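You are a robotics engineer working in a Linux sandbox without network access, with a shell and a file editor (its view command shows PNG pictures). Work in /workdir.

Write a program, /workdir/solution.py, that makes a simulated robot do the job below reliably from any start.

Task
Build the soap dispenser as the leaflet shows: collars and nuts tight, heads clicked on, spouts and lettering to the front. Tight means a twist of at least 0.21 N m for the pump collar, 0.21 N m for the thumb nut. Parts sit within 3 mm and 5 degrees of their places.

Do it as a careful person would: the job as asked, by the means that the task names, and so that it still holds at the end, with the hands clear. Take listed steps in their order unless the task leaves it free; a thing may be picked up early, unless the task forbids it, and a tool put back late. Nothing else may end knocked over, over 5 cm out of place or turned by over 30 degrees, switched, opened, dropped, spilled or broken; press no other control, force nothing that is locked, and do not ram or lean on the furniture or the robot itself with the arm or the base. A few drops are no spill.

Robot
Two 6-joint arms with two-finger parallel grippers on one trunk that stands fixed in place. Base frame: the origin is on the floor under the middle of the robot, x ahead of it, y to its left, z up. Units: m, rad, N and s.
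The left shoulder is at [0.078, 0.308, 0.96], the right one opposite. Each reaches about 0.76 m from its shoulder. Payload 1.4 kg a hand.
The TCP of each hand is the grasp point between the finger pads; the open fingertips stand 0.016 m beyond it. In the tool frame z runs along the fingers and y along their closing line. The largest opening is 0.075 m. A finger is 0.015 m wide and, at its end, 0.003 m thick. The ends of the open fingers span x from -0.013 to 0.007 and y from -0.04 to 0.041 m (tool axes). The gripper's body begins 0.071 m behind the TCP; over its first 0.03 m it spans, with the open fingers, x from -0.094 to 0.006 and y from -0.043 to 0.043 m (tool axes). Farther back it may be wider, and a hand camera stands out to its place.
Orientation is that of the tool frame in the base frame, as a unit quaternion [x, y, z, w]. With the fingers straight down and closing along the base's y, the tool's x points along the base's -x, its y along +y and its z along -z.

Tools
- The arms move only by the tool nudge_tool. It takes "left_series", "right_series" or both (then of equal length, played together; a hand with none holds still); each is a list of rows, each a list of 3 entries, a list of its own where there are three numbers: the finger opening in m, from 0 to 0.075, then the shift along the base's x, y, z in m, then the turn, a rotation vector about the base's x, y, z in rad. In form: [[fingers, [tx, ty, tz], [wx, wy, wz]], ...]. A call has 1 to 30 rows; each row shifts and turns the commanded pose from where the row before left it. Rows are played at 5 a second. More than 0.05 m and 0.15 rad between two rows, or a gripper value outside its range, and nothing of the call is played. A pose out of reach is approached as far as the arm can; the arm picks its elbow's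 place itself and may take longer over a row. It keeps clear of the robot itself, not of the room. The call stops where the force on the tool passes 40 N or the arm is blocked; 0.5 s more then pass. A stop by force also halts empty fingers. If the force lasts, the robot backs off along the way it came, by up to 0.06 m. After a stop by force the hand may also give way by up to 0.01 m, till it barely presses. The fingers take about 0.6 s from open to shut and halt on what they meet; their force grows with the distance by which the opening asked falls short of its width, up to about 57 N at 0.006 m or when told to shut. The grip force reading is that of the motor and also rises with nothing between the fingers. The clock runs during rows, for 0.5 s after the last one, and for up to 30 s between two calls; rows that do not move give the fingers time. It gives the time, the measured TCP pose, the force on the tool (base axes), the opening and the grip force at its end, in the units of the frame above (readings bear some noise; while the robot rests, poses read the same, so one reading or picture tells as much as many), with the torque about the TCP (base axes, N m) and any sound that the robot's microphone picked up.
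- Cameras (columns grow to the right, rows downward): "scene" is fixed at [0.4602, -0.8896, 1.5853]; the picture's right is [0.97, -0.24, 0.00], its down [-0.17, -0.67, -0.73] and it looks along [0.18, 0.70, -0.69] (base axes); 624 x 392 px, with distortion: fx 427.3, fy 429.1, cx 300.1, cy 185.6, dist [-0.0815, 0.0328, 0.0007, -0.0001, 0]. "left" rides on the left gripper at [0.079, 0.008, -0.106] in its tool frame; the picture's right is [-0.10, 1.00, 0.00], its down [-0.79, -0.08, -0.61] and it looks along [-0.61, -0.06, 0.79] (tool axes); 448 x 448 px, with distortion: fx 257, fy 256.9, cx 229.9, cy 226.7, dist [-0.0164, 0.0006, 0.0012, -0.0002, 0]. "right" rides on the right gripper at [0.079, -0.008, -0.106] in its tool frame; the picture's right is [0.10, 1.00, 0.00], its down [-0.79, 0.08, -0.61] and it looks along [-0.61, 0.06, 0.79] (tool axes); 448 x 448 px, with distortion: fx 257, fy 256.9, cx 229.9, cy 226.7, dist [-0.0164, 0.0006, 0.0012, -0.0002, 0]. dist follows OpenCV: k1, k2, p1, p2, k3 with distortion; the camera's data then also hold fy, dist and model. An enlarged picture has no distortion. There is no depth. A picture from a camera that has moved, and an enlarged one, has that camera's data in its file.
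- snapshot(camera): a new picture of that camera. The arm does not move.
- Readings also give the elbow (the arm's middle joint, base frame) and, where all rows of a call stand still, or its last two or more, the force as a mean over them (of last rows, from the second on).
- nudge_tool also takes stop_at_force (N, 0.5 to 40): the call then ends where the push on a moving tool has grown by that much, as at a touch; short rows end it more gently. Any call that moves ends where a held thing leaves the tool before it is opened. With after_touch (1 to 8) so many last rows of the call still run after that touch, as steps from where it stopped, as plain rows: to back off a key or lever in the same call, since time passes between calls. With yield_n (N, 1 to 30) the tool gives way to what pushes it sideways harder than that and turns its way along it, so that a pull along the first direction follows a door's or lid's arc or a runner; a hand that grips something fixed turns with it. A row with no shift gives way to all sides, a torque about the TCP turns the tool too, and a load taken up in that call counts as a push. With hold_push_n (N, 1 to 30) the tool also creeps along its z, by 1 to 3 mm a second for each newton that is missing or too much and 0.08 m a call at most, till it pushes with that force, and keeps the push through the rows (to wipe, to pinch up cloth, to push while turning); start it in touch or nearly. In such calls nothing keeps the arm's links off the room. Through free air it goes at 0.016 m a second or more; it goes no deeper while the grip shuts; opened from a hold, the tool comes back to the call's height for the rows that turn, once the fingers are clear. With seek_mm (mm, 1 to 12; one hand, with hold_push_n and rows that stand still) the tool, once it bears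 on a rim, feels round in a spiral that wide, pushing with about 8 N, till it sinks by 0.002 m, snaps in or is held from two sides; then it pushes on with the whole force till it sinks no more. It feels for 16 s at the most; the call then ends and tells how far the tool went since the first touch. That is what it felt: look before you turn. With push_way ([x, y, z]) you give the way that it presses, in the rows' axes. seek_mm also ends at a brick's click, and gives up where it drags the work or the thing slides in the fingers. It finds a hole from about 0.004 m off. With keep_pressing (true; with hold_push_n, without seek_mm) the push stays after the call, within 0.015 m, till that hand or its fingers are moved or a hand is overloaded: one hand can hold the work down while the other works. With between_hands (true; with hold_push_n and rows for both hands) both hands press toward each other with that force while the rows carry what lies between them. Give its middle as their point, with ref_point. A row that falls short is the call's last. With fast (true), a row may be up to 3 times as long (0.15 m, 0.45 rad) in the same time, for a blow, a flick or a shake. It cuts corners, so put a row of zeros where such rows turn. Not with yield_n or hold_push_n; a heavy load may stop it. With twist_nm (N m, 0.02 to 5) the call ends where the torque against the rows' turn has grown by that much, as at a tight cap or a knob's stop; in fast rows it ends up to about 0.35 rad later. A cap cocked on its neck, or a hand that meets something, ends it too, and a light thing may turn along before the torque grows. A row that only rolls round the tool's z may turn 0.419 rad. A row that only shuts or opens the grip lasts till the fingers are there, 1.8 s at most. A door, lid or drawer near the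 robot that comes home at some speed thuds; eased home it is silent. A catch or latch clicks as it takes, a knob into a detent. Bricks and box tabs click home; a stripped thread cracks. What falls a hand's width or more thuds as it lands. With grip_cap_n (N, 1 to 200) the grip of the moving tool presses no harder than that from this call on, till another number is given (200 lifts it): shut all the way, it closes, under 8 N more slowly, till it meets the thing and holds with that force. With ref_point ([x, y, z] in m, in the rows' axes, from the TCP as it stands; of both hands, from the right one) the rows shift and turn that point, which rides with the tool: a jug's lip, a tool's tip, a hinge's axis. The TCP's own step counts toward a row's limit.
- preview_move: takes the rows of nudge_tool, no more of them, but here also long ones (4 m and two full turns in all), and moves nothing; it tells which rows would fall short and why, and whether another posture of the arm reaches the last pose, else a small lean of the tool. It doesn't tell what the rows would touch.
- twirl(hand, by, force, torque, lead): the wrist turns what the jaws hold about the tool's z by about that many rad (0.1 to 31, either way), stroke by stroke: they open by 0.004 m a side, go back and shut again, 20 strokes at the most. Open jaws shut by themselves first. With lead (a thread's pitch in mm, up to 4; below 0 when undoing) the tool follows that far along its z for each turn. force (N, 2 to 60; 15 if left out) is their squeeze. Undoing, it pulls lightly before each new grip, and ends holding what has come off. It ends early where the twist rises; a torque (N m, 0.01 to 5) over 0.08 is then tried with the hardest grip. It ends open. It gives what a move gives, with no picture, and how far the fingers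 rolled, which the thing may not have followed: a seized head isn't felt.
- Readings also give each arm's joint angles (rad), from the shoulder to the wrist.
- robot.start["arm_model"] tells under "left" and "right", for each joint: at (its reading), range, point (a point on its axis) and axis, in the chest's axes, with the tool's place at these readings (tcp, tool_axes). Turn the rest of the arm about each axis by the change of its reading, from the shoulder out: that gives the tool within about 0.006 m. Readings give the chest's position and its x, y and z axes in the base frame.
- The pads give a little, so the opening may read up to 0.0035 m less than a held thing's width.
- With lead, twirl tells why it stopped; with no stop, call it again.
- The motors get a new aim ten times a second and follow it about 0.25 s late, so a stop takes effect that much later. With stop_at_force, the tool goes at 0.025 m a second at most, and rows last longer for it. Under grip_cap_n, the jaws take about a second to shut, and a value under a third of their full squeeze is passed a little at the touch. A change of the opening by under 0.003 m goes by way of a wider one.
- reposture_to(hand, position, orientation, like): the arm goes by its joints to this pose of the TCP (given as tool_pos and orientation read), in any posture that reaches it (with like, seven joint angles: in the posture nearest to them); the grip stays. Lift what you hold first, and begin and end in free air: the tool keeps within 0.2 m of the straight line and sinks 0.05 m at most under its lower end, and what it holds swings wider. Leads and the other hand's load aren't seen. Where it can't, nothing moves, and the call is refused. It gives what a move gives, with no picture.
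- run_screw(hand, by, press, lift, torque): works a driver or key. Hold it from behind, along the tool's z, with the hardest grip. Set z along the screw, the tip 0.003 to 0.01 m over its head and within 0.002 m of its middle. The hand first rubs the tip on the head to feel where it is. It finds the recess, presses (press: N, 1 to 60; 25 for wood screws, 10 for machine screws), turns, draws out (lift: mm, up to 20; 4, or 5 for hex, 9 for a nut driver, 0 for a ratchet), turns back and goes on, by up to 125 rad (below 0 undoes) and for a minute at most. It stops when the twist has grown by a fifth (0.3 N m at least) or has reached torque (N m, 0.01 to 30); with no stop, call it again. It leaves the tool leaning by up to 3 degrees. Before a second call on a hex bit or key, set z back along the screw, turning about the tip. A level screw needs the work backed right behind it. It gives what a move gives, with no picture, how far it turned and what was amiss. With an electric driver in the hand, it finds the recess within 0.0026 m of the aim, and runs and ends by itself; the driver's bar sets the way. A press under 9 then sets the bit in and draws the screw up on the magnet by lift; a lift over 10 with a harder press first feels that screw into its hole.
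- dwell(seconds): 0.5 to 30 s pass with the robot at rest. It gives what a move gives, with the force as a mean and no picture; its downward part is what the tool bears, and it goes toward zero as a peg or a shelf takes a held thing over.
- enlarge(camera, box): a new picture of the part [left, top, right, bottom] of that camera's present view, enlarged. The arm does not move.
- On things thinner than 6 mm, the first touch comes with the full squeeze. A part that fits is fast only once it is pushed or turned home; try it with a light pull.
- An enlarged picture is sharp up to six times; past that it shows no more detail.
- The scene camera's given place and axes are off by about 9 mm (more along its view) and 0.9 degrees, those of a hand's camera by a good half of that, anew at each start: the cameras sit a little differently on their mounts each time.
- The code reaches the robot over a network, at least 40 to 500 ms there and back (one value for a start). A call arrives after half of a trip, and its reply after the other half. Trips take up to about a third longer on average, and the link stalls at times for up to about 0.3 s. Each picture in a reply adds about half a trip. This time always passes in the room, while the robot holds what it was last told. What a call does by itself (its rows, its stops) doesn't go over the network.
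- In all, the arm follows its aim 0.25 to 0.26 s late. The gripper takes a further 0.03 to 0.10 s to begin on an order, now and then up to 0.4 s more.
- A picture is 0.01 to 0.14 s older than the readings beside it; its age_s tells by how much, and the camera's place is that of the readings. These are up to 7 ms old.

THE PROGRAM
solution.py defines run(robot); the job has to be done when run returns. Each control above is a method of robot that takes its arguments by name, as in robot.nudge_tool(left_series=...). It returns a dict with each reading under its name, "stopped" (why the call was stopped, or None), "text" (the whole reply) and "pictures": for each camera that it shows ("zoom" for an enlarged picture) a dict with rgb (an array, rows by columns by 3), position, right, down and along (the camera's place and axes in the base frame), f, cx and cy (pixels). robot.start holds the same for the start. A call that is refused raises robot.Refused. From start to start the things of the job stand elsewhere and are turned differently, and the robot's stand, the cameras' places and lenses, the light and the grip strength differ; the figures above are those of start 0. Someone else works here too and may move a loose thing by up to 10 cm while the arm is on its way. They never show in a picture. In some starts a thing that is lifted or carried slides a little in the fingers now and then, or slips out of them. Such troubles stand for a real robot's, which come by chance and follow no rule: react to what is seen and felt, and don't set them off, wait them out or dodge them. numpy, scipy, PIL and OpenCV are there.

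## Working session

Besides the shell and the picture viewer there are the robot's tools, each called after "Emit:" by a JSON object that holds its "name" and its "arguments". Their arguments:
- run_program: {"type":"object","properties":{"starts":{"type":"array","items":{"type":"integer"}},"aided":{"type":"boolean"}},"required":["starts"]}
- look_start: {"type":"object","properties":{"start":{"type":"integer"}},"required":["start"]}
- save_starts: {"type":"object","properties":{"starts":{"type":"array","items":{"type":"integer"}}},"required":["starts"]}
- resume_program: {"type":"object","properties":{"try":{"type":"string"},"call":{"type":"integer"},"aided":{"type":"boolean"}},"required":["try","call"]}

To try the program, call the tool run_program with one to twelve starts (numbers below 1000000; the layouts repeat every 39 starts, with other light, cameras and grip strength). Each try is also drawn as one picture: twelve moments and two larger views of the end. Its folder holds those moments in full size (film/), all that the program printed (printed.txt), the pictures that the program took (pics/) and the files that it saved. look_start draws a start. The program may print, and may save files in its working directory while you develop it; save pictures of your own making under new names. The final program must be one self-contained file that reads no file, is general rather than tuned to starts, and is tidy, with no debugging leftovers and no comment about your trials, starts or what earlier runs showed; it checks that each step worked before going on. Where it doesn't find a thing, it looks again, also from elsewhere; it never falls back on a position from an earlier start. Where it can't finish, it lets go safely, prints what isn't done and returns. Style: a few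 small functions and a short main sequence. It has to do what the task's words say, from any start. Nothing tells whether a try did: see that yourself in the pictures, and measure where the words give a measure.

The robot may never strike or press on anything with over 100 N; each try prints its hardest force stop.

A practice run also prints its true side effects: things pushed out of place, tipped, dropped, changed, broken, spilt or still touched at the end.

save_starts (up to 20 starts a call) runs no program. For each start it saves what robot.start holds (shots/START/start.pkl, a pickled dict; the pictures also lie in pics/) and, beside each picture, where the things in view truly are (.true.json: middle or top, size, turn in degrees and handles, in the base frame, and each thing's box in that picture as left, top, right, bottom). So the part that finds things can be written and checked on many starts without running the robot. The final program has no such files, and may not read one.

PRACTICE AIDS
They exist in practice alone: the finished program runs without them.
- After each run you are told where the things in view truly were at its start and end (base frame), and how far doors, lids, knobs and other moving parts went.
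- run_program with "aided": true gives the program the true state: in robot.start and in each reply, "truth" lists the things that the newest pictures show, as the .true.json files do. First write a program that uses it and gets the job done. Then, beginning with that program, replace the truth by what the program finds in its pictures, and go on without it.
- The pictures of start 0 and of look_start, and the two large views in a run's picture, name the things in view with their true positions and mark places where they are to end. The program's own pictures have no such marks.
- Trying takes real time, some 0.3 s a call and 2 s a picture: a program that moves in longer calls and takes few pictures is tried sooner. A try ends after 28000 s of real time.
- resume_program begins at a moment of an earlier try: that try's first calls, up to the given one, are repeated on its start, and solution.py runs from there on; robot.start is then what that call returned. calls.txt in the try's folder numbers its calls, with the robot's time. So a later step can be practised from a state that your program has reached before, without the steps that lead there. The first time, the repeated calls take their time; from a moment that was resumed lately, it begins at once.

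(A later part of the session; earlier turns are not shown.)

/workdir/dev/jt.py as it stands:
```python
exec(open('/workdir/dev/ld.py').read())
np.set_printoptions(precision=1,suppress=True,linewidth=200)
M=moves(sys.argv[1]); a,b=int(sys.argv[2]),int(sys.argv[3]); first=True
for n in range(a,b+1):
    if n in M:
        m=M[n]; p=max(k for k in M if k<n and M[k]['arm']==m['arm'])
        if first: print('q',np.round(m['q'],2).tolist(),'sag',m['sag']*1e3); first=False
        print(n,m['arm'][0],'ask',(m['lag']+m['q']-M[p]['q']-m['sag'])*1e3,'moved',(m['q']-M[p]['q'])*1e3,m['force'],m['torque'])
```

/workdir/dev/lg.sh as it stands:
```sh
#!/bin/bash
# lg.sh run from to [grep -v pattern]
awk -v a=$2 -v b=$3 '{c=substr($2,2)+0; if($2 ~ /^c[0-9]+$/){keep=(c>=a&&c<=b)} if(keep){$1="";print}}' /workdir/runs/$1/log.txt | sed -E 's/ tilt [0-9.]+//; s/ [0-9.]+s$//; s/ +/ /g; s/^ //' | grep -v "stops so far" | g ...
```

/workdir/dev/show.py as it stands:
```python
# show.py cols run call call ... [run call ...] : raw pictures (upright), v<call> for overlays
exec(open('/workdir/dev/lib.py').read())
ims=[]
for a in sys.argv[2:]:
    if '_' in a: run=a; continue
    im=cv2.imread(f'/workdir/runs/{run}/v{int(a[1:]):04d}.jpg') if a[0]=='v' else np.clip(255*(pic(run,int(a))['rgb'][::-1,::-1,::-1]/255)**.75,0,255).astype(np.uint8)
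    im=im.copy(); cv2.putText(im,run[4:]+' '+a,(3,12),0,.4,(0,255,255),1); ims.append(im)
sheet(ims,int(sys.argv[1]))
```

```bash
cd /workdir; cp -r src src_035; cat dev/l.sh; cat src/f_move.py src/g_plan.py
```

```text
#!/bin/bash
# l.sh run from to [more excluded] : short log
/workdir/dev/lg.sh $1 $2 $3 "${4:-fit }|settle|withdraw|trim 0" 140 | sed -E "s/ sd \[[^]]*\]//; s/ T \[.*//; s/ true .*//"


# ---------------------------------------------------------------- moving without touching

def obstacles(cell, *but):
    fixed = [(cell.trunk, np.eye(4))]
    if cell.mats[1].local is not None:
        fixed.append((cell.room, cell.site()))
    if cell.bracket in cell.missing:
        fixed.append((cell.keep_out, shift(*cell.missing[cell.bracket][:2], TABLE)))
    return fixed + bodies_of(cell.known(*but))


def bodies_of(things):
    return [(thing.shape, thing.pose()) for thing in things]


def surroundings(cell, arm):
    return obstacles(cell, arm.held) + cell.other(arm).bodies(45)


def clearance(balls, poses, bodies, far=.05):
    """For each pose, the least distance from spheres in its frame to these bodies."""
    centres = balls[:, :3] @ poses[:, :3, :3].swapaxes(1, 2) + poses[:, None, :3, 3]
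    radii, room = np.tile(balls[:, 3], (len(poses), 1)), np.full(centres.shape[:2], far)
    for shape, pose in bodies:
        local = apply(inv(pose), centres)
        near = (abs(local - shape.middle()) < np.ptp(shape.points, axis=0) / 2 + far + radii[..., None]).all(2)
        room[near] = np.minimum(room[near], shape.distance(local[near]) - radii[near])
    return room.min(1)


def as_balls(points):
    return np.c_[points, np.zeros(len(points))]


def laden_balls(arm):
    load = [as_balls(apply(arm.held.local, arm.held.shape.cloud))] if arm.held else []
    return np.concatenate([hand_balls(arm.width), hand_balls(max(arm.width, arm.opening)), *load])


def raised(arm, T, height):
    """A pose within reach that is like T, but at least so high."""
    outward = unit((T[:3, 3] - arm.base) * [1, 1, 0])
    lift = UP * max(height - T[Z, 3], 0)
    options = np.array([nudged(T, np.r_[lift - .06 * k * outward * DEG * 6, np.cross(outward, UP) * k * 3 * DEG])
                        for k in range(16)])
    return options[np.minimum(arm.slack(options), .03).argmax()]


def room_along(arm, corners, bodies):
    """The tool poses on a way through some corners, and the room that each body and the wall leave in them."""
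    joints = [arm.joints(), *map(within_limits, solve_joints(arm.base, np.array(corners)))]
    joints = np.concatenate([np.linspace(a, b, int(abs(b - a).max() / .03) + 2) for a, b in zip(joints, joints[1:])])
    poses, balls = np.array([joint_frames(arm.base, q)[-1] for q in joints]), laden_balls(arm)
    return poses, np.array([clearance(balls, poses, [body]) for body in bodies] + [arm.wall_room(joints) + .01])


def rate_way(arm, corners, bodies):
    """The length of a way through tool poses, and a cost for flying close or low."""
    (poses, room), balls = room_along(arm, corners, bodies), laden_balls(arm)
    steps = np.diff(poses[:, :3, 3], axis=0)
    along = np.r_[0, np.cumsum(np.linalg.norm(steps, axis=1))]
    wanted = np.minimum(np.minimum(room[:, :1] - .002 + .2 * along, room[:, -1:] - .002 + .2 * (along[-1] - along)), .028)
    lack = np.maximum(wanted - room, 0) * np.where(room < .006, 2, 1 - np.clip(room, 0, .03) / .04)
    low = (poses[1:, Z, :3] @ balls[:, :3].T - balls[:, 3]).min(1) + poses[1:, Z, 3] < TABLE + .135
    return along[-1], 60 * lack.max(1).sum() + 3 * max(np.linalg.norm(steps[low, :2], axis=1).sum() - .05, 0)


def strikes(cell, arm, corners):
    room = room_along(arm, corners, obstacles(cell, arm.held)[1:] + cell.other(arm).bodies(10))[1]
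    return (room.min(1) < np.minimum(room[:, [0, -1]].min(1), 0) - .002).any()


def ways_to(cell, arm, target):
    """Ways in order of simplicity, each with the risk at which the search may end after it."""
    yield [target], .02
    for height in np.arange(.85, 1.11, .05):
        start, end = (raised(arm, T, height) for T in (arm.pose(), target))
        yield [start, end, target], .05 + .5 * (height - .85)
    for count in range(60):
        height = cell.dice.uniform(.9, 1.1)
        vias = [nudged(raised(arm, T, height), cell.dice.normal(0, doubt(40, 0, 8, 12))) for T in (arm.pose(), target)]
        vias = [vias[0], home(arm), vias[1]] if count % 3 == 0 else vias
        if (arm.slack(np.array(vias)) > 0).all():
            yield [*vias, target], .5 + count / 40


def go(cell, arm, target, steady=True):
    """Takes the hand to a pose by a short way that keeps clear of everything."""
    bodies, ways = surroundings(cell, arm), []
    for corners, bearable in ways_to(cell, arm, target):
        length, risk = rate_way(arm, corners, bodies)
        ways.append((length + risk, risk, corners))
        if min(ways, key=lambda way: way[0])[1] < bearable:
            break
    for _, _, corners in sorted(ways, key=lambda way: way[0]):
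        if not strikes(cell, arm, corners):
            return arm.sweep(corners, steady, hold=3 * steady)
    raise Trouble(f'the {arm.name} hand has no free way')


def home(arm):
    return hand_at([.27, .36 if arm.side > 0 else -.44, 1.07], 0, 25 * DEG)


def take_turn(cell, arm):
    """Sends the other arm home before this one works."""
    other = cell.other(arm)
    if np.linalg.norm(gap(other.pose(), home(other))[:3]) > .06:
        go(cell, other, home(other), steady=False)


def vantage(cell, arm, point, distance, yaw=0., pitch=15., room=.035, drawback=lambda eye: 0):
    """A free pose from which the camera sees a point well, near the given yaw off the arm's line and pitch."""
    line = np.arctan2(*(point - arm.base)[1::-1])
    options = np.array(list(itertools.product(range(-90, 91, 15), range(-16, 57, 8), (8, 16, 24), (-24, 0, 24), (1, 1.15, 1.3, 1.6))))
    poses = np.array([hand_at([0, 0, 0], line + a * DEG, b * DEG) for a, b in options[:, :2]])
    sight = unit(np.c_[np.tan(options[:, 2:4] * DEG) * [-1, 1], np.ones(len(options))]) * options[:, 4:] * distance
    poses[:, :3, 3] = point - np.einsum('nij,nj->ni', poses[:, :3, :3], sight + arm.mount[:3, 3])
    slack, balls, bodies = arm.slack(poses), laden_balls(arm), surroundings(cell, arm)
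    costs = (((options - [yaw, pitch, 18, 0, 1]) / [30, 15, 10, 17, .25]) ** 2).sum(1) + (.14 / np.maximum(slack, .06)) ** 2
    order = np.argsort(costs)
    free = (k for batch in np.array_split(order[slack[order] > .06], 20)
            for k in batch[clearance(balls, poses[batch], bodies, room + .001) > room])
    least, best = np.inf, None
    for k in itertools.takewhile(lambda k: costs[k] < least, free):
        cost = costs[k] + drawback(apply(poses[k], arm.mount[:3, 3]))
        if cost < least:
            least, best = cost, poses[k]
    return best


def view_from(cell, arm, point, distance, yaw=0., pitch=15., room=.035):
    take_turn(cell, arm)
    pose = vantage(cell, arm, np.asarray(point), distance, yaw, pitch, room)
    if pose is not None:
        go(cell, arm, pose)
    return pose is not None


# ---------------------------------------------------------------- finding things

def centre(thing):
    return apply(thing.pose(), thing.shape.middle())


def within(point, radius):
    return lambda places: np.linalg.norm((places - point)[:, :2], axis=1) < radius


def on_table(cell):
    def region(places):
        x, y, _ = apply(inv(cell.site()), places).T
        return (x > -.29) & (x < np.where(y > .42, .22, .07)) & (y > -.4) & (y < WALL)
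    return region


def search_near(cell, arm, thing, place, radius=.03, **options):
    """Searches for a thing around a place, from near by and enlarged, and learns from what is seen."""
    size = np.linalg.norm(np.ptp(thing.shape.points, axis=0))
    for yaw in 0, 40:
        if view_from(cell, arm, place, .17 + radius + .55 * size, yaw, 10, .05):
            view = arm.photograph(place[None], radius + .55 * size)
            fit = cell.discover(view, arm, thing, within(place, radius + size / 4), nests=nests(cell, thing), **options)
            if fit:
                cell.belief.learn(arm.camera, thing, fit.pose, fit.weight, fit.pull)
                return True
    thing.forget()
    return False


def comb(cell, things, lookouts, region, distance=.4, **options):
    """Looks at places (arm, point, yaw) one after another until all these things are found."""
    for arm, point, yaw in lookouts:
        if things and view_from(cell, arm, point, distance, yaw, 10):
            view = arm.photograph()
            glimpsed = [thing for thing in things if cell.discover(view, arm, thing, region, **options)]
            found = [thing for thing in glimpsed if search_near(cell, arm, thing, centre(thing), **options)]
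            things = [thing for thing in things if thing not in found]
    if things:
        raise Trouble('cannot find the ' + ', '.join(thing.name for thing in things))


def calibrate(cell, arm, mat):
    """Finds how the camera sits, finds the arm's mat, and learns the joints' errors from several views of it."""
    for opening in .02, .04, .03, .012:
        arm.grip(opening)
        if cell.measure_fingers(arm) and opening > .02:
            break
    arm.opening = WIDEST
    lookouts = [(arm, [x, y * arm.side, TABLE], 0) for y in (.3, .45, .15) for x in (.43, .55, .33)]
    comb(cell, [mat], lookouts, lambda places: places[:, Y] * arm.side > 0, .46, sector=20 * DEG)
    for yaw, pitch, distance in (0, 30, .4), (-60, 15, .38), (-30, -5, .36), (60, 15, .38), (30, 35, .36):
        if view_from(cell, arm, centre(mat) * [1, 1, 0] + UP * TABLE, distance, yaw, pitch, .05):
            cell.look(arm, mat)


def nests(cell, thing):
    """Where a part may sit in the kit's holders or, once it was lost, in its seat: (parent, pose in it)."""
    (left, right), found = cell.mats, []
    if thing in cell.plates:
        found = [(left, shift(.075, y, 0)) for y in (.09, 0, -.09)]
    if thing in cell.inserts:
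        found = [(right, shift(0, y, .0035)) for y in (.062, 0, -.062)]
    if thing is cell.bar:
        found = [(left, shift(0, 0, .008))]
    if thing in cell.missing and (seat := cell.seats.get(thing)) and seat.parent.placed():
        found += [(seat.parent, seat.local @ shift(0, 0, z)) for z in np.arange(0, min(seat.entry, .016), .002)]
    return found


def take_stock(cell, arm, mat, things):
    """Finds the small parts on a mat; gives those that are not there."""
    middle = centre(mat) * [1, 1, 0] + UP * TABLE
    for yaw, ahead in (0, .02), (0, .12), (-35, .06), (35, .06):
        if things and view_from(cell, arm, middle + [ahead, 0, ahead / 2], .3, yaw):
            view = arm.photograph(apply(mat.pose(), mat.shape.points), .02)
            cell.measure(view, arm, mat)
            for thing in list(things):
                region = lambda places: (cell.floor(places) == cell.mats.index(mat)) & (not nests(cell, thing))
                fit = cell.discover(view, arm, thing, region, nests=nests(cell, thing))
                if fit:
                    cell.belief.learn(arm.camera, thing, fit.pose, fit.weight, fit.pull)
                    things.remove(thing)
    return things


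def table_lookouts(cell, point):
    """Places from which to search the table, those near a point first."""
    places = apply(cell.site(), [(x, y, 0) for x in (-.17, .03) for y in (-.2, .05, .3, .55, .8)])
    places = sorted(places, key=lambda place: np.linalg.norm(place - point))
    return [(cell.arms[int(place[Y] < -.05)], place, yaw) for yaw in (0, 45, -45) for place in places]


def survey(cell):
    for arm in cell.arms:
        arm.sweep([home(arm)])
    calibrate(cell, cell.right, cell.mats[1])
    cell.left.wall = apply(cell.site(), [-.1, WALL, 0])[Y]
    calibrate(cell, cell.left, cell.mats[0])
    cell.mats[0].shape = left_mat_shape()
    missing = take_stock(cell, cell.right, cell.mats[1], cell.inserts + cell.collars + cell.nuts + cell.heads)
    between_mats = (centre(cell.mats[0]) + centre(cell.mats[1])) / 2 * [1, 1, 0] + UP * TABLE
    lookouts = [(cell.right, between_mats, 0), *table_lookouts(cell, between_mats)]
    comb(cell, [cell.bracket], lookouts, on_table(cell), .42)
    for arm in cell.right, cell.left:
        if view_from(cell, arm, centre(cell.bracket), .36, 0, 20):
            cell.look(arm, cell.bracket)
    missing += take_stock(cell, cell.left, cell.mats[0], cell.plates + [cell.bar])
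    comb(cell, cell.refills + missing, table_lookouts(cell, centre(cell.mats[0]) + [.1, 0, 0]), on_table(cell), .4)


# ---------------------------------------------------------------- choosing grips and stopovers

def pitch_of(tools):
    return np.arctan2(-tools[..., Z, X], -tools[..., Z, Z])


def backed_off(tools, distance):
    """Tool poses drawn back and up from what the open fingers are around."""
    out = tools.copy()
    out[..., :3, 3] += distance * unit(UP - tools[..., :3, Z])
    return out


def pose_costs(arm, tools, *also):
    """How awkward tool poses are for an arm that must also reach some others; infinite if it cannot."""
    slack = np.min([arm.slack(poses) for poses in (tools, *also)], 0)
    tilt = ((pitch_of(tools) - 20 * DEG) / (35 * DEG)) ** 2 + (tools[..., Z, Y] / .4) ** 2
    roll = (solve_joints(arm.base, tools)[..., 5] / 1.8) ** 2
    return np.where(slack > .03, (.12 / (abs(slack) + .03)) ** 2 + tilt + roll, np.inf)


def crowding(tools, opening, bodies):
    """A cost for how near the open hand comes to these bodies; infinite if it touches them."""
    balls, costs = hand_balls(opening), 0
    for part, margin, weight in (balls[:, Z] > -.035, .01, 1), (balls[:, Z] < -.035, .014, 5):
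        room = np.array([clearance(balls[part], tools, [body], margin) for body in bodies])
        costs = costs + np.where(room.min(0) > 0, weight * ((1 - room / margin) ** 2).sum(0), np.inf)
    return costs


def grip_costs(cell, thing, grips, poses, rise, ignored=()):
    """The cost of holding a thing in each of these poses (rows) with each arm and grip (columns)."""
    tools, widths, extras, _, spins = map(np.array, zip(*grips))
    tools, bodies = poses[:, None] @ tools, obstacles(cell, thing, *ignored)
    costs = np.stack([pose_costs(arm, tools, shift(rise * UP) @ tools, backed_off(tools, .06)) for arm in cell.arms], 1)
    lowest = (tools[..., Z, :3] @ BODY_BALLS[:, :3].T - BODY_BALLS[:, 3]).min(-1) * MM + tools[..., Z, 3]
    costs += np.where(lowest > TABLE, extras + 12 * (spins > 0) * (rise > LIFT), np.inf)[:, None]
    costs[:, [arm.held not in (None, thing) for arm in cell.arms]] = np.inf
    for width in np.unique(widths):
        rows, columns = np.nonzero(np.isfinite(costs).any(1) & (widths == width))
        costs[rows, :, columns] += crowding(tools[rows, columns], width + .012, bodies)[:, None]
    return costs.reshape(len(poses), -1)


def free_places(cell, thing, region=lambda places: True):
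    """Poses in which a thing could rest on open, level ground, all ways round, near either arm or both."""
    grid = np.array(list(itertools.product(np.arange(-.2, .12, .02), np.arange(-.3, .98, .02), [0])))
    places = apply(cell.site(), grid)
    reach = np.ptp(thing.shape.points, axis=0).max() / 2
    floors = np.array([cell.floor(places + step) for step in circle(reach, 0, count=8)])
    places[:, Z] = TABLE + MAT * (floors[0] >= 0)
    spots = np.array([shift(place + .024 * UP) for place in places])
    bodies = [body for body in obstacles(cell, thing) if body[0] is not cell.room]
    room = clearance(np.array([[0, 0, .1, 0]]), spots, [(cell.fence, cell.site())], .12)
    for shape, pose in bodies:
        points = apply(pose, shape.cloud)
        points = points[points[:, Z] > TABLE + MAT + .003]
        if len(points):
            room = np.minimum(room, np.linalg.norm(places[:, None, :2] - points[:, :2], axis=2).min(1))
    far = np.array([np.linalg.norm((places - arm.base)[:, :2], axis=1) for arm in cell.arms])
    fit = (np.ptp(floors, axis=0) == 0) & (room > reach + .012) & region(places)
    chosen = {k for way, count in ((far[0], 3), (far[1], 2), (far.max(0), 3))
              for k in peaks(np.where(fit, 1 + room - 2 * (way - .38) ** 2, -1), places, .07, count)}
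    rests = [rest @ spin for rest in thing.shape.rests for spin in thing.shape.turns[::2 if rest[Z, Z] < .9 else 99]]
    return np.array([shift(places[k]) @ turn(Z, yaw) @ rest for k in sorted(chosen)
                     for yaw in np.arange(0, 360, 20) * DEG for rest in rests]).reshape(-1, 4, 4)


def lift_out(cell, thing):
    """How far a thing must rise straight up to come free of what it sits in."""
    if thing.parent is cell.seats[thing].parent:
        return cell.seats[thing].clear + .01
    return .128 if thing.parent and thing in cell.inserts else LIFT


def first_grips(cell, thing, ignored=()):
    """The grips to choose from, and what it costs to begin with each of them in each hand."""
    if thing.parent in cell.arms:
        grips = [Grip(inv(thing.local), thing.parent.width), *thing.shape.grips]
        costs = np.where(np.arange(2 * len(grips)) == cell.arms.index(thing.parent) * len(grips), 0, np.inf)
    else:
        grips = thing.shape.grips
        costs = grip_costs(cell, thing, grips, thing.pose()[None], lift_out(cell, thing), ignored)[0]
    worthy = (costs <= costs.min() + 6).reshape(2, -1).any(0) & (costs.min() < np.inf) | [grip.cost < LAST_RESORT for grip in grips]
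    return list(itertools.compress(grips, worthy)), costs[np.tile(worthy, 2)]


def plan_move(cell, thing, goals, rise):
    """The arm and grip for the first move towards one of the goal poses, where it ends, and whether that is the goal."""
    grips, start = first_grips(cell, thing)
    ends, onward = goals, grip_costs(cell, thing, grips, goals, rise)
    if (start + onward).min() > 6 and len(stops := free_places(cell, thing)):
        ends, resting = np.r_[goals, stops], grip_costs(cell, thing, grips, stops, LIFT)
        for _ in range(3):
            onward = np.r_[onward[:len(goals)], resting + 3 + (resting + onward.min(0)).min(1)[:, None]]
    end, option = np.unravel_index((start + onward).argmin(), onward.shape)
    if not np.isfinite(start[option] + onward[end, option]):
        raise Trouble(f'no grip brings the {thing.name} to its place', thing)
    side, index = divmod(option, len(grips))
    return cell.arms[side], grips[index], ends[end], end < len(goals)
```

View /workdir/runs/035_start56/film.png

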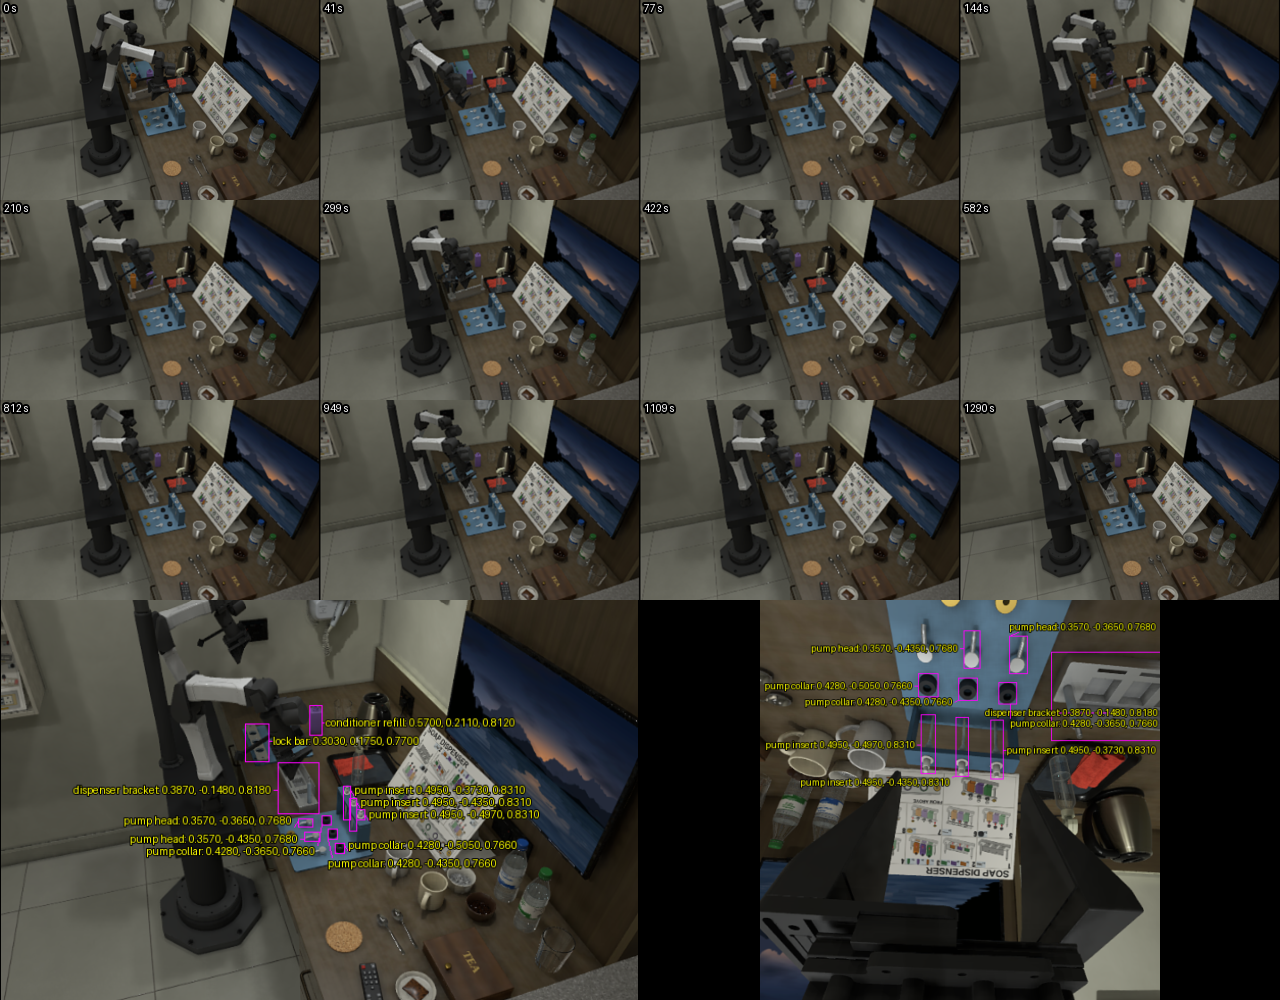

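```bash
cd /workdir; cat dev/ld.py | cut -c1-200; ls runs/035_start56/*.pkl runs/035_start86/*.pkl | xargs -n1 basename | tr '\n' ' '; dev/l.sh 035_start56 225 320 | head -40; cat src/b_shape.py | sed -n 130,275p
```

```text
import os; os.environ['SRC']='a-z'
exec(open('/workdir/dev/lib.py').read())
class Rb:
    Refused=KeyError
    start=pickle.load(open('/workdir/shots/0/start.pkl','rb'))
def load(run,call):
    state=pickle.load(open(f'/workdir/runs/{run}/cp_{call:04d}.pkl','rb')); cell=Cell(Rb); cell.belief.cov=state['cov']; ms=cell.belief.members
    for m,d in zip(ms,state['members']):
        for k,v in d.items(): setattr(m,k,ms[v[1]] if isinstance(v,tuple) and v[0]=='member' else v)
    return cell
def moves(run): return {m['n']:m for m in pickle.load(open(f'/workdir/runs/{run}/moves.pkl','rb'))}
cp_0084.pkl cp_0168.pkl cp_0775.pkl fits.pkl moves.pkl cp_0079.pkl cp_0155.pkl cp_0212.pkl cp_0279.pkl cp_0332.pkl cp_0370.pkl cp_0421.pkl cp_0477.pkl cp_0518.pkl cp_0565.pkl cp_0611.pkl cp_0704.pkl cp_1057.pkl fits.pkl moves.pkl c232 sink 20.0 2 False 8 moved (-0.75 -1.77 -4.38 | -0.18 0.68 -0.25) F [-3.4, -1.1, 5.2]
c232 let_go left
c234 grip 69.3 -> 68.9 0N
c236 FAILED orange plate : no grip brings the orange plate to its place
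c236 recover
c238 grip 75.0 -> 75.2 0N
c241 grip 49.6 -> 49.9 0N
c242 lose orange plate
c242 check_bracket
c244 find_again orange plate
c246 discover l orange plate sc 0.61 tint 1.00 n 70 sur 0.1 (373.8 264.2 758.4 | -0.2 0.0 -0.8) truth [-4.1 -1.3 0.2]
c246 park orange refill
c246 plan orange refill left w48 z88 yaw 40 pitch 24 slack 0.26 -> yaw 40 pitch 24 slack 0.25 final
c246 pick left orange refill
c251 trim 1 (-0.54 0.85 -3.39 | -0.11 0.16 -0.05) -> (0.71 1.15 -2.76 | -0.15 0.17 -0.11)
c252 grip 0.0 -> 47.1 51N
c254 set_down left
c265 sink 20.0 2 False 8 moved (-0.57 -1.38 -4.79 | -0.24 0.78 -0.14) F [-2.5, -1.4, 7.1]
c265 let_go left
c267 grip 69.1 -> 69.0 0N
c269 park orange refill
c269 plan orange refill left w48 z88 yaw 40 pitch 24 slack 0.26 -> yaw 40 pitch 24 slack 0.25 final
c269 pick left orange refill
c274 trim 1 (-2.31 0.44 -3.62 | -0.02 0.08 0.09) -> (1.16 1.81 -1.12 | 0.29 -0.66 0.06)
c275 grip 0.0 -> 47.1 51N
c277 set_down left
c288 sink 20.0 2 False 8 moved (-0.94 -0.99 -5.00 | -0.31 0.64 -0.17) F [-2.3, -0.8, 5.1]
c288 let_go left
c290 grip 69.1 -> 69.1 0N
c292 park orange refill
c292 plan orange refill left w48 z88 yaw 40 pitch 24 slack 0.26 -> yaw 40 pitch 24 slack 0.25 final
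c292 pick left orange refill
c297 grip 0.0 -> 47.1 51N
c299 set_down left
c309 sink 20.0 2 False 7 moved (-0.86 -1.27 -5.18 | -0.24 0.78 -0.14) F [-3.6, -1.7, 6.3]
c309 let_go left
c311 grip 69.1 -> 68.9 0N
c313 FAILED orange plate : no grip brings the orange plate to its place
c313 recover
c315 grip 75.0 -> 74.8 0N
    (-44, 0, -130, 36), (-44, 0, -170, 40), (-44, 0, -225, 40), (20, 0, -125, 12), (55, 0, -120, 12), (86, 0, -114, 24)])


@functools.lru_cache(None)
def hand_shape(opening):
    """The hand as its camera sees it, at an opening in mm."""
    shape = Shape()
    tip = [(-4.2, 0, 14.2), (6.4, 0, 16), (6.4, 2.8, 16), (-17.2, 0, 0)]
    neck = [(6.6, 0, -12.6), (6.6, 7.8, -12.6), (-28.6, 0, -12.6)]
    root = [(6.6, 0, -56), (6.6, 27, -56), (-68, 2, -56), (-68, 20, -56)]
    for side in 1, -1:
        edge, *rings = ((np.array(ring) + [0, opening / 2, 0]) * [1, side, 1] for ring in (FINGER_EDGE, tip, neck, root))
        shape.crease(edge, closed=False).solid(*rings[:2], outlined=False).solid(*rings[1:], outlined=False)
    return shape.solid(*(oblong((-94, 10), (-70, 70), z) for z in (-60, -75)), outlined=False)


@functools.lru_cache(None)
def limb_shapes(margin):
    """Boxes around the forearm and around the hand's body, grown by a margin in mm."""
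    def boxes(*spans):
        shape = Shape()
        for span in spans:
            shape.box(*(np.array(span) + [-margin, margin]))
        return shape
    return (boxes([(-40, 285), (-45, 45), (-40, 100)]),
            boxes([(-95, 10), (-46, 46), (-115, margin / 2 - 71)], [(-85, 0), (-42, 42), (-270, -115)],
                  [(0, 112), (-30, 30), (-145, -90)]))


def hand_balls(opening):
    """Spheres (x, y, z, radius) that fill the hand."""
    x, z, radius = FINGER_BALLS.T * MM
    return np.concatenate([np.c_[x, side * (opening / 2 + radius), z, radius] for side in (1, -1)] + [BODY_BALLS * MM])


# ---------------------------------------------------------------- the kit

AROUND, SQUARE, STEEP = range(0, 360, 15), range(0, 360, 90), (8, 15, 22, 30, 38, 46)
ROWS = {'green': 68, 'purple': 0, 'orange': -68}
POSTS = 124, -124


def bracket_shape():
    shape = Shape('grey').box((-43, 28), (-138, 138), (0, 26), 5).box((28, 30.9), (-100, 100), (0, 74.3))
    for y in ROWS.values():
        shape.crease(oblong(about(0, 21.7), about(y, 24.8), 26)).crease(oblong(about(-34, 2.65), about(y, 22.9), 26))
    for y in POSTS:
        shape.lathe((7, 26), (7, 113.8), y=y, rims=[1]).lathe((3.8, 113.8), (3.8, 135.3), (3.1, 136), y=y)
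        shape.crease(circle(3.5, 28, 59.7, np.sign(y) * 34, 16)[:, ::-1])
    for y in POSTS:
        shape.held((0, y, 62), 14, range(0, 360, 20), (25, 38, 50, 62), play=1.5)
    return shape


def plate_shape(colour):
    shape = Shape(colour).box((-1.95, 1.95), (-21.9, 21.9), (0, 29.9)).resting((0, 90), (180, 90))
    return shape.held((0, 0, 24), 44, (0,), STEEP).held((0, 0, 24), 4, (90, 270), STEEP, 1.2)


def refill_shape(colour):
    rings = [oblong(about(0, 16.1 + 5 * np.sin(t)), about(0, 19.1 + 5 * np.sin(t)), z, 5 * np.sin(t) + .01)
             for t in np.linspace(0, np.pi / 2, 4) for z in (5 - 5 * np.cos(t), 104 + 5 * np.cos(t))]
    shape = Shape(colour, 2).solid(*rings, rounding=5).lathe((11.4, 109), (11.4, 123), (10.9, 124))
    shape.crease(circle(8.5, 124)).resting((0, 0), (0, 90), (90, 90))
    for width, yaws in (48, (0, 180)), (42, (90, 270)):
        for z, cost in (88, 0), (62, .2), (30, .8):
            shape.held((0, 0, z), width, yaws, range(-180, 180, 12), cost, 2)
        for z in 12, 26, 62, 96:
            shape.held((0, 0, z), width, yaws, range(-180, 180, 6), LAST_RESORT, 1.5, shallow=7)
    shape.held((0, 0, 119), 23, AROUND, (-50, -35, -20, 5, 75, 90, 105, 120), LAST_RESORT, spin=12 * DEG)
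    return shape.held((0, 0, 119), 23, AROUND, (20, 35, 50, 62), 1, spin=12 * DEG)


def insert_shape():
    shape = Shape('grey', 24).lathe((2.55, 0), (2.55, 73)).lathe((2.55, 73), (7.5, 83), (7.5, 113))
    shape.lathe((11.6, 113), (11.6, 115), rims=[1]).lathe((6.45, 115), (6.45, 129.8), (5.5, 130.8))
    shape.lathe((3.95, 130.8), (3.95, 138.2), (3.2, 139)).resting((0, 85.4))
    return shape.held((0, 0, 126.5), 13, AROUND, (22, 30, 38, 46, 54))


def collar_shape():
    shape = Shape('black', 24).lathe((15.5, 0), (15.5, 14.2), (14.5, 17), rims=[2]).crease(circle(7.15, 17))
    return shape.held((0, 0, 11), 31, AROUND, STEEP)


def with_bar(shape, z):
    shape.box((-23, 23), (-138, 138), (z, z + 8), 6)
    for radius, ys in (17.1, ROWS.values()), (4.55, POSTS):
        for y in ys:
            shape.crease(circle(radius, z + 8, y=y))
    return shape


def bar_shape():
    return with_bar(Shape('grey', 2), 0).held((0, 0, 6), 46, (90, 270), STEEP)


def nut_shape():
    shape = Shape('gold', 24).lathe((13.9, 4.1), (13.9, 13.3), (13, 14.2), rims=[2]).crease(circle(4.3, 14.2))
    shape.lathe((7.2, 0), (7.2, 4.1))
    return shape.held((0, 0, 10.5), 28, AROUND, STEEP)


def head_shape():
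    shape = Shape('grey').lathe((12, 9.6), (12, 19.1), (11, 20.2), rims=[1, 2]).lathe((6.4, 0), (6.4, 9.6))
    shape.pipe((-11, 0, 15.8), (-30, 0, 15.8), 3.8).pipe((-30, 0, 15.8), (-36, 0, 11), 3.8)
    return shape.held((0, 0, 15), 24, range(-60, 61, 15), STEEP)


def mat_shape(xs, ys, thickness):
    """A mat, which the fingers may seem to graze since its height is not known exactly."""
    shape = Shape('blue').box(xs, ys, (-thickness, 0), 10)
    shape.blocks[0, Z] -= 2.5 * MM
    return shape


def left_mat_shape(stocked=False):
    shape = mat_shape((-35, 204), (-142.4, 142.4), 8)
    blue = shape.core[shape.core[:, X] > .04]
    for y in 100, -100:
        shape.box((-29.8, 29.8), about(y, 5), (0, 8))
    for y in 90, 0, -90:
        shape.box(about(75, 7.7), about(y, 27.7), (0, 10.5), 2)
        if stocked:
            shape.box(about(75, 1.95), about(y, 21.9), (0, 29.9))
    if stocked:
        with_bar(shape, 8)
    shape.core = blue
    return shape


def right_mat_shape():
    shape = mat_shape((-230, 29.7), (-120, 120), 7.3).box((-20, 20), (-100, 100), (106.8, 116.2), 4)
    for y in 96.2, -96.2:
        shape.box((-19.3, 19.3), about(y, 3.8), (0, 106.8))
    return shape


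def room_shape(tray):
    """The table, its cluttered back and the wall, as they lie around the right mat; tray is a low thing's height."""
    shape, wall = Shape(), WALL / MM
    for xs, ys, zs in (((-280, 600), (-900, wall), (-200, -9.5)), ((55, 600), (-900, 320), (-8, 230)),
                       ((55, 600), (320, 460), (-8, tray)), ((172, 600), (320, wall), (-8, 230)),
                       ((-900, 600), (wall, wall + 70), (-200, 700))):
        shape.box(xs, ys, zs)
    return shape
```

```bash
cd /workdir; dev/l.sh 035_start86 690 742 xxx | cut -c1-150 | head -90
```

```text
c690 stroke left 12 miss (-0.80 0.59 -0.56 | 0.68 0.43 -0.93) F [4.5, -3.7, 2.5]
c692 grip 45.0 -> 45.3 0N
c694 fit l green refill OK sc 0.43 tint 1.00 n 69 sur 1.4 moved (-1.91 -0.16 -0.37 | 0.09 0.08 -0.03) truth [-15.8 11. -0.8]
c694 fit l insert 1 OK sc 0.31 tint 1.00 n 84 sur 3.6 moved (-0.55 0.29 0.74 | 0.15 0.07 -0.07) truth [-16.9 10.7 0.1]
c694 fit l collar 1 OK sc 0.26 tint 1.00 n 201 sur 0.7 moved (0.04 -0.06 0.06 | 0.04 -0.09 0.04) truth [-15.5 11.3 0.4]
c694 SEAT collar 1 True (0.0 -0.0 0.1 | 0.0 -0.1 0.0)
c695 grip 0.0 -> 29.5 59N
c700 TIGHTEN True 0.1 6 (-0.16 -2.53 0.96 | 0.00 0.11 -10.23) F [3.4, -1.3, 2.1]
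c702 grip 45.0 -> 45.5 0N
c703 fit l green refill OK sc 0.48 tint 1.00 n 66 sur 3.0 moved (0.92 -0.48 -0.09 | 0.01 -0.08 0.55) truth [-15.5 10.6 -0.7]
c703 fit l insert 1 OK sc 0.34 tint 1.00 n 82 sur 3.3 moved (-0.21 0.23 0.41 | 0.20 -0.02 0.03) truth [-15.6 9.9 0.2]
c703 fit l collar 1 OK sc 0.33 tint 1.00 n 206 sur 1.0 moved (0.01 0.12 0.10 | -0.08 -0.08 -0.01) truth [-15.3 10.7 0.6]
c703 SEAT collar 1 True (0.0 0.1 0.2 | -0.0 -0.0 -0.0)
c704 CHECKPOINT collar 1
c704 rake collar 2
c704 plan collar 2 right w31 z11 yaw -0 pitch 38 slack 0.78 -> yaw 51 pitch 38 slack 1.15 final
c704 pick right collar 2
c707 fit r collar 2 BAD sc 0.04 tint 0.00 n 341 sur 8.8 moved (0.00 0.00 0.00 | 0.00 0.00 0.00) truth [ -6. -55.3 0.5]
c708 fit r collar 2 BAD sc 0.15 tint 0.35 n 375 sur 10.9 moved (0.00 0.00 0.00 | 0.00 0.00 0.00) truth [ -6. -55.3 0.5]
c708 TROUBLE in pick the collar 2 is not where it should be
c708 FAILED collar 2 : the collar 2 is not where it should be
c708 recover
c710 grip 57.5 -> 57.3 0N
c713 grip 69.0 -> 69.2 0N
c714 lose collar 2
c714 check_bracket
c717 fit l bracket OK sc 0.31 tint 0.95 n 568 sur 0.8 moved (2.68 0.01 0.73 | -0.25 -0.13 0.92) truth [-12.8 11.6 0.1]
c717 find_again collar 2
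c720 discover r collar 2 sc 0.45 tint 0.88 n 61 sur 0.4 (531.0 -222.5 757.8 | -0.0 0.1 0.1) truth [-7.3 17.5 0.5]
c720 rake collar 2
c721 grip 0.0 -> 0.1 45N
c723 fit r collar 2 OK sc 0.44 tint 0.76 n 350 sur 3.1 moved (3.54 -0.77 -0.01 | -0.08 0.06 -1.73) truth [-2.5 16. 0.4]
c734 sink 18.0 3 False 10 moved (-3.18 -0.70 -9.37 | -0.22 1.06 -0.04) F [-2.9, -1.1, 8.6]
c738 fit r collar 2 BAD sc 0.06 tint 0.59 n 244 sur 12.4 moved (0.00 0.00 0.00 | 0.00 0.00 0.00) truth [-40.7 -7.3 -6.5]
c739 fit r collar 2 BAD sc 0.08 tint 0.59 n 194 sur 8.9 moved (0.00 0.00 0.00 | 0.00 0.00 0.00) truth [-40.7 -7.3 -6.5]
c739 TROUBLE in rake the collar 2 is not where it should be
c739 FAILED collar 2 : the collar 2 is not where it should be
c739 recover
c741 grip 69.3 -> 69.4 0N
```

```bash
cd /workdir; ls runs/035_start86 | grep -v "^v0" | tr '\n' ' '; ls runs/035_start86 | grep "^v07[2-9]" | tr '\n' ' '; dev/l.sh 035_start86 720 739 xxx | cut -c1-150; python3 dev/show.py 4 035_start86 v720 v723 v738 v739; python3 dev/jt.py 035_start86 723 737 | cut -c1-200
```

```text
calls.txt cp_0079.pkl cp_0155.pkl cp_0212.pkl cp_0279.pkl cp_0332.pkl cp_0370.pkl cp_0421.pkl cp_0477.pkl cp_0518.pkl cp_0565.pkl cp_0611.pkl cp_0704.pkl cp_1057.pkl film film.png fits.pkl log.txt moves.pkl pics printed.txt solution.py v1000.jpg v1017.jpg v1018.jpg v1027.jpg v1030.jpg v1033.jpg v1048.jpg v1049.jpg v0720.jpg v0723.jpg v0738.jpg v0739.jpg v0748.jpg v0765.jpg v0787.jpg c720 discover r collar 2 sc 0.45 tint 0.88 n 61 sur 0.4 (531.0 -222.5 757.8 | -0.0 0.1 0.1) truth [-7.3 17.5 0.5]
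c720 rake collar 2
c721 grip 0.0 -> 0.1 45N
c723 fit r collar 2 OK sc 0.44 tint 0.76 n 350 sur 3.1 moved (3.54 -0.77 -0.01 | -0.08 0.06 -1.73) truth [-2.5 16. 0.4]
c734 sink 18.0 3 False 10 moved (-3.18 -0.70 -9.37 | -0.22 1.06 -0.04) F [-2.9, -1.1, 8.6]
c738 fit r collar 2 BAD sc 0.06 tint 0.59 n 244 sur 12.4 moved (0.00 0.00 0.00 | 0.00 0.00 0.00) truth [-40.7 -7.3 -6.5]
c739 fit r collar 2 BAD sc 0.08 tint 0.59 n 194 sur 8.9 moved (0.00 0.00 0.00 | 0.00 0.00 0.00) truth [-40.7 -7.3 -6.5]
c739 TROUBLE in rake the collar 2 is not where it should be
c739 FAILED collar 2 : the collar 2 is not where it should be
c739 recover
q [0.23, 0.58, 0.51, -1.71, -0.03, 1.58] sag [ 0.  -3.8 -4.4  0.5  1.2  0. ]
724 r ask [  14.1  241.4 -325.7  111.1  -45.6  -46.7] moved [   4.2  215.9 -311.2   93.1  -33.   -36.8] [-3.2, -1.8, 2.6] [0.02, -0.06, 0.06]
725 r ask [-0.1 31.4  0.   0.   0.1  0.1] moved [-1.6  4.3 -0.2  0.5  0.4  2.6] [-2.2, -2.2, 2.1] [-0.02, 0.02, -0.01]
726 r ask [-0.  31.4  0.2 -0.1  0.   0. ] moved [ 1.1  3.7 -1.5  2.1  0.7 -3. ] [-1.6, -1.2, 3.3] [0.0, -0.02, -0.03]
727 r ask [-0.  31.5 -0.   0.1  0.   0. ] moved [-0.5  6.7  2.1 -1.5  0.1  1.7] [-1.9, -0.9, 2.2] [-0.05, 0.02, 0.0]
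728 r ask [ 0.  31.5  0.1 -0.1  0.  -0. ] moved [-0.8  2.3  0.6 -2.6 -0.  -0.9] [0.0, -0.1, 2.1] [0.0, 0.07, -0.02]
729 r ask [ 0.  31.6 -0.1  0.   0.  -0. ] moved [-1.   0.1  0.5 -0.6  0.6  0.9] [-2.4, -0.5, 3.5] [-0.02, 0.1, -0.01]
730 r ask [-0.1 35.7 -0.  -0.   0.1  0.1] moved [ 1.6  1.  -0.6 -0.3 -0.9 -1.3] [-3.9, -1.6, 4.6] [0.05, 0.09, 0.02]
731 r ask [-0.2 39.7 -0.1 -0.   0.1  0.1] moved [ 0.8  1.1  0.3 -1.4 -0.5 -0.7] [-6.0, -0.2, 5.9] [0.05, 0.05, 0.01]
732 r ask [-0.  45.1  4.  13.7  3.8 -2.4] moved [ 0.2  0.6 -2.2  4.3  0.2 -0.3] [-4.2, 0.0, 6.2] [0.07, 0.06, 0.03]
733 r ask [ 0.1 50.8  7.7 27.4  7.6 -4.9] moved [ 0.1  0.4  1.1 -1.5 -0.1 -0.1] [-4.4, -0.7, 7.5] [0.06, 0.11, 0.04]
734 r ask [ 0.  56.5 11.4 41.1 11.4 -7.2] moved [ 0.3  1.3  0.  -1.3 -0.1 -0.2] [-2.9, -1.1, 8.6] [0.02, 0.06, 0.03]
735 r ask [  -1.8 -154.9  340.8  -62.5   10.5  -16.2] moved [  -1.1 -142.5  316.4 -109.9    1.1    1.8] [5.6, 0.6, -2.4] [-0.08, 0.07, -0.02]
736 r ask [   1.3 -189.7   32.4  170.2   -0.6   -1.1] moved [   3.2 -170.8   17.1  153.7   -4.    -0.5] [4.0, 0.8, -2.4] [0.04, -0.08, 0.01]
737 r ask [ -102.9    43.2  -496.3   583.7    28.1 -1578.4] moved [  -94.9    19.3  -480.1   568.5    22.  -1565.8] [-5.6, -0.3, -0.7] [-0.04, -0.1, 0.07]
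```

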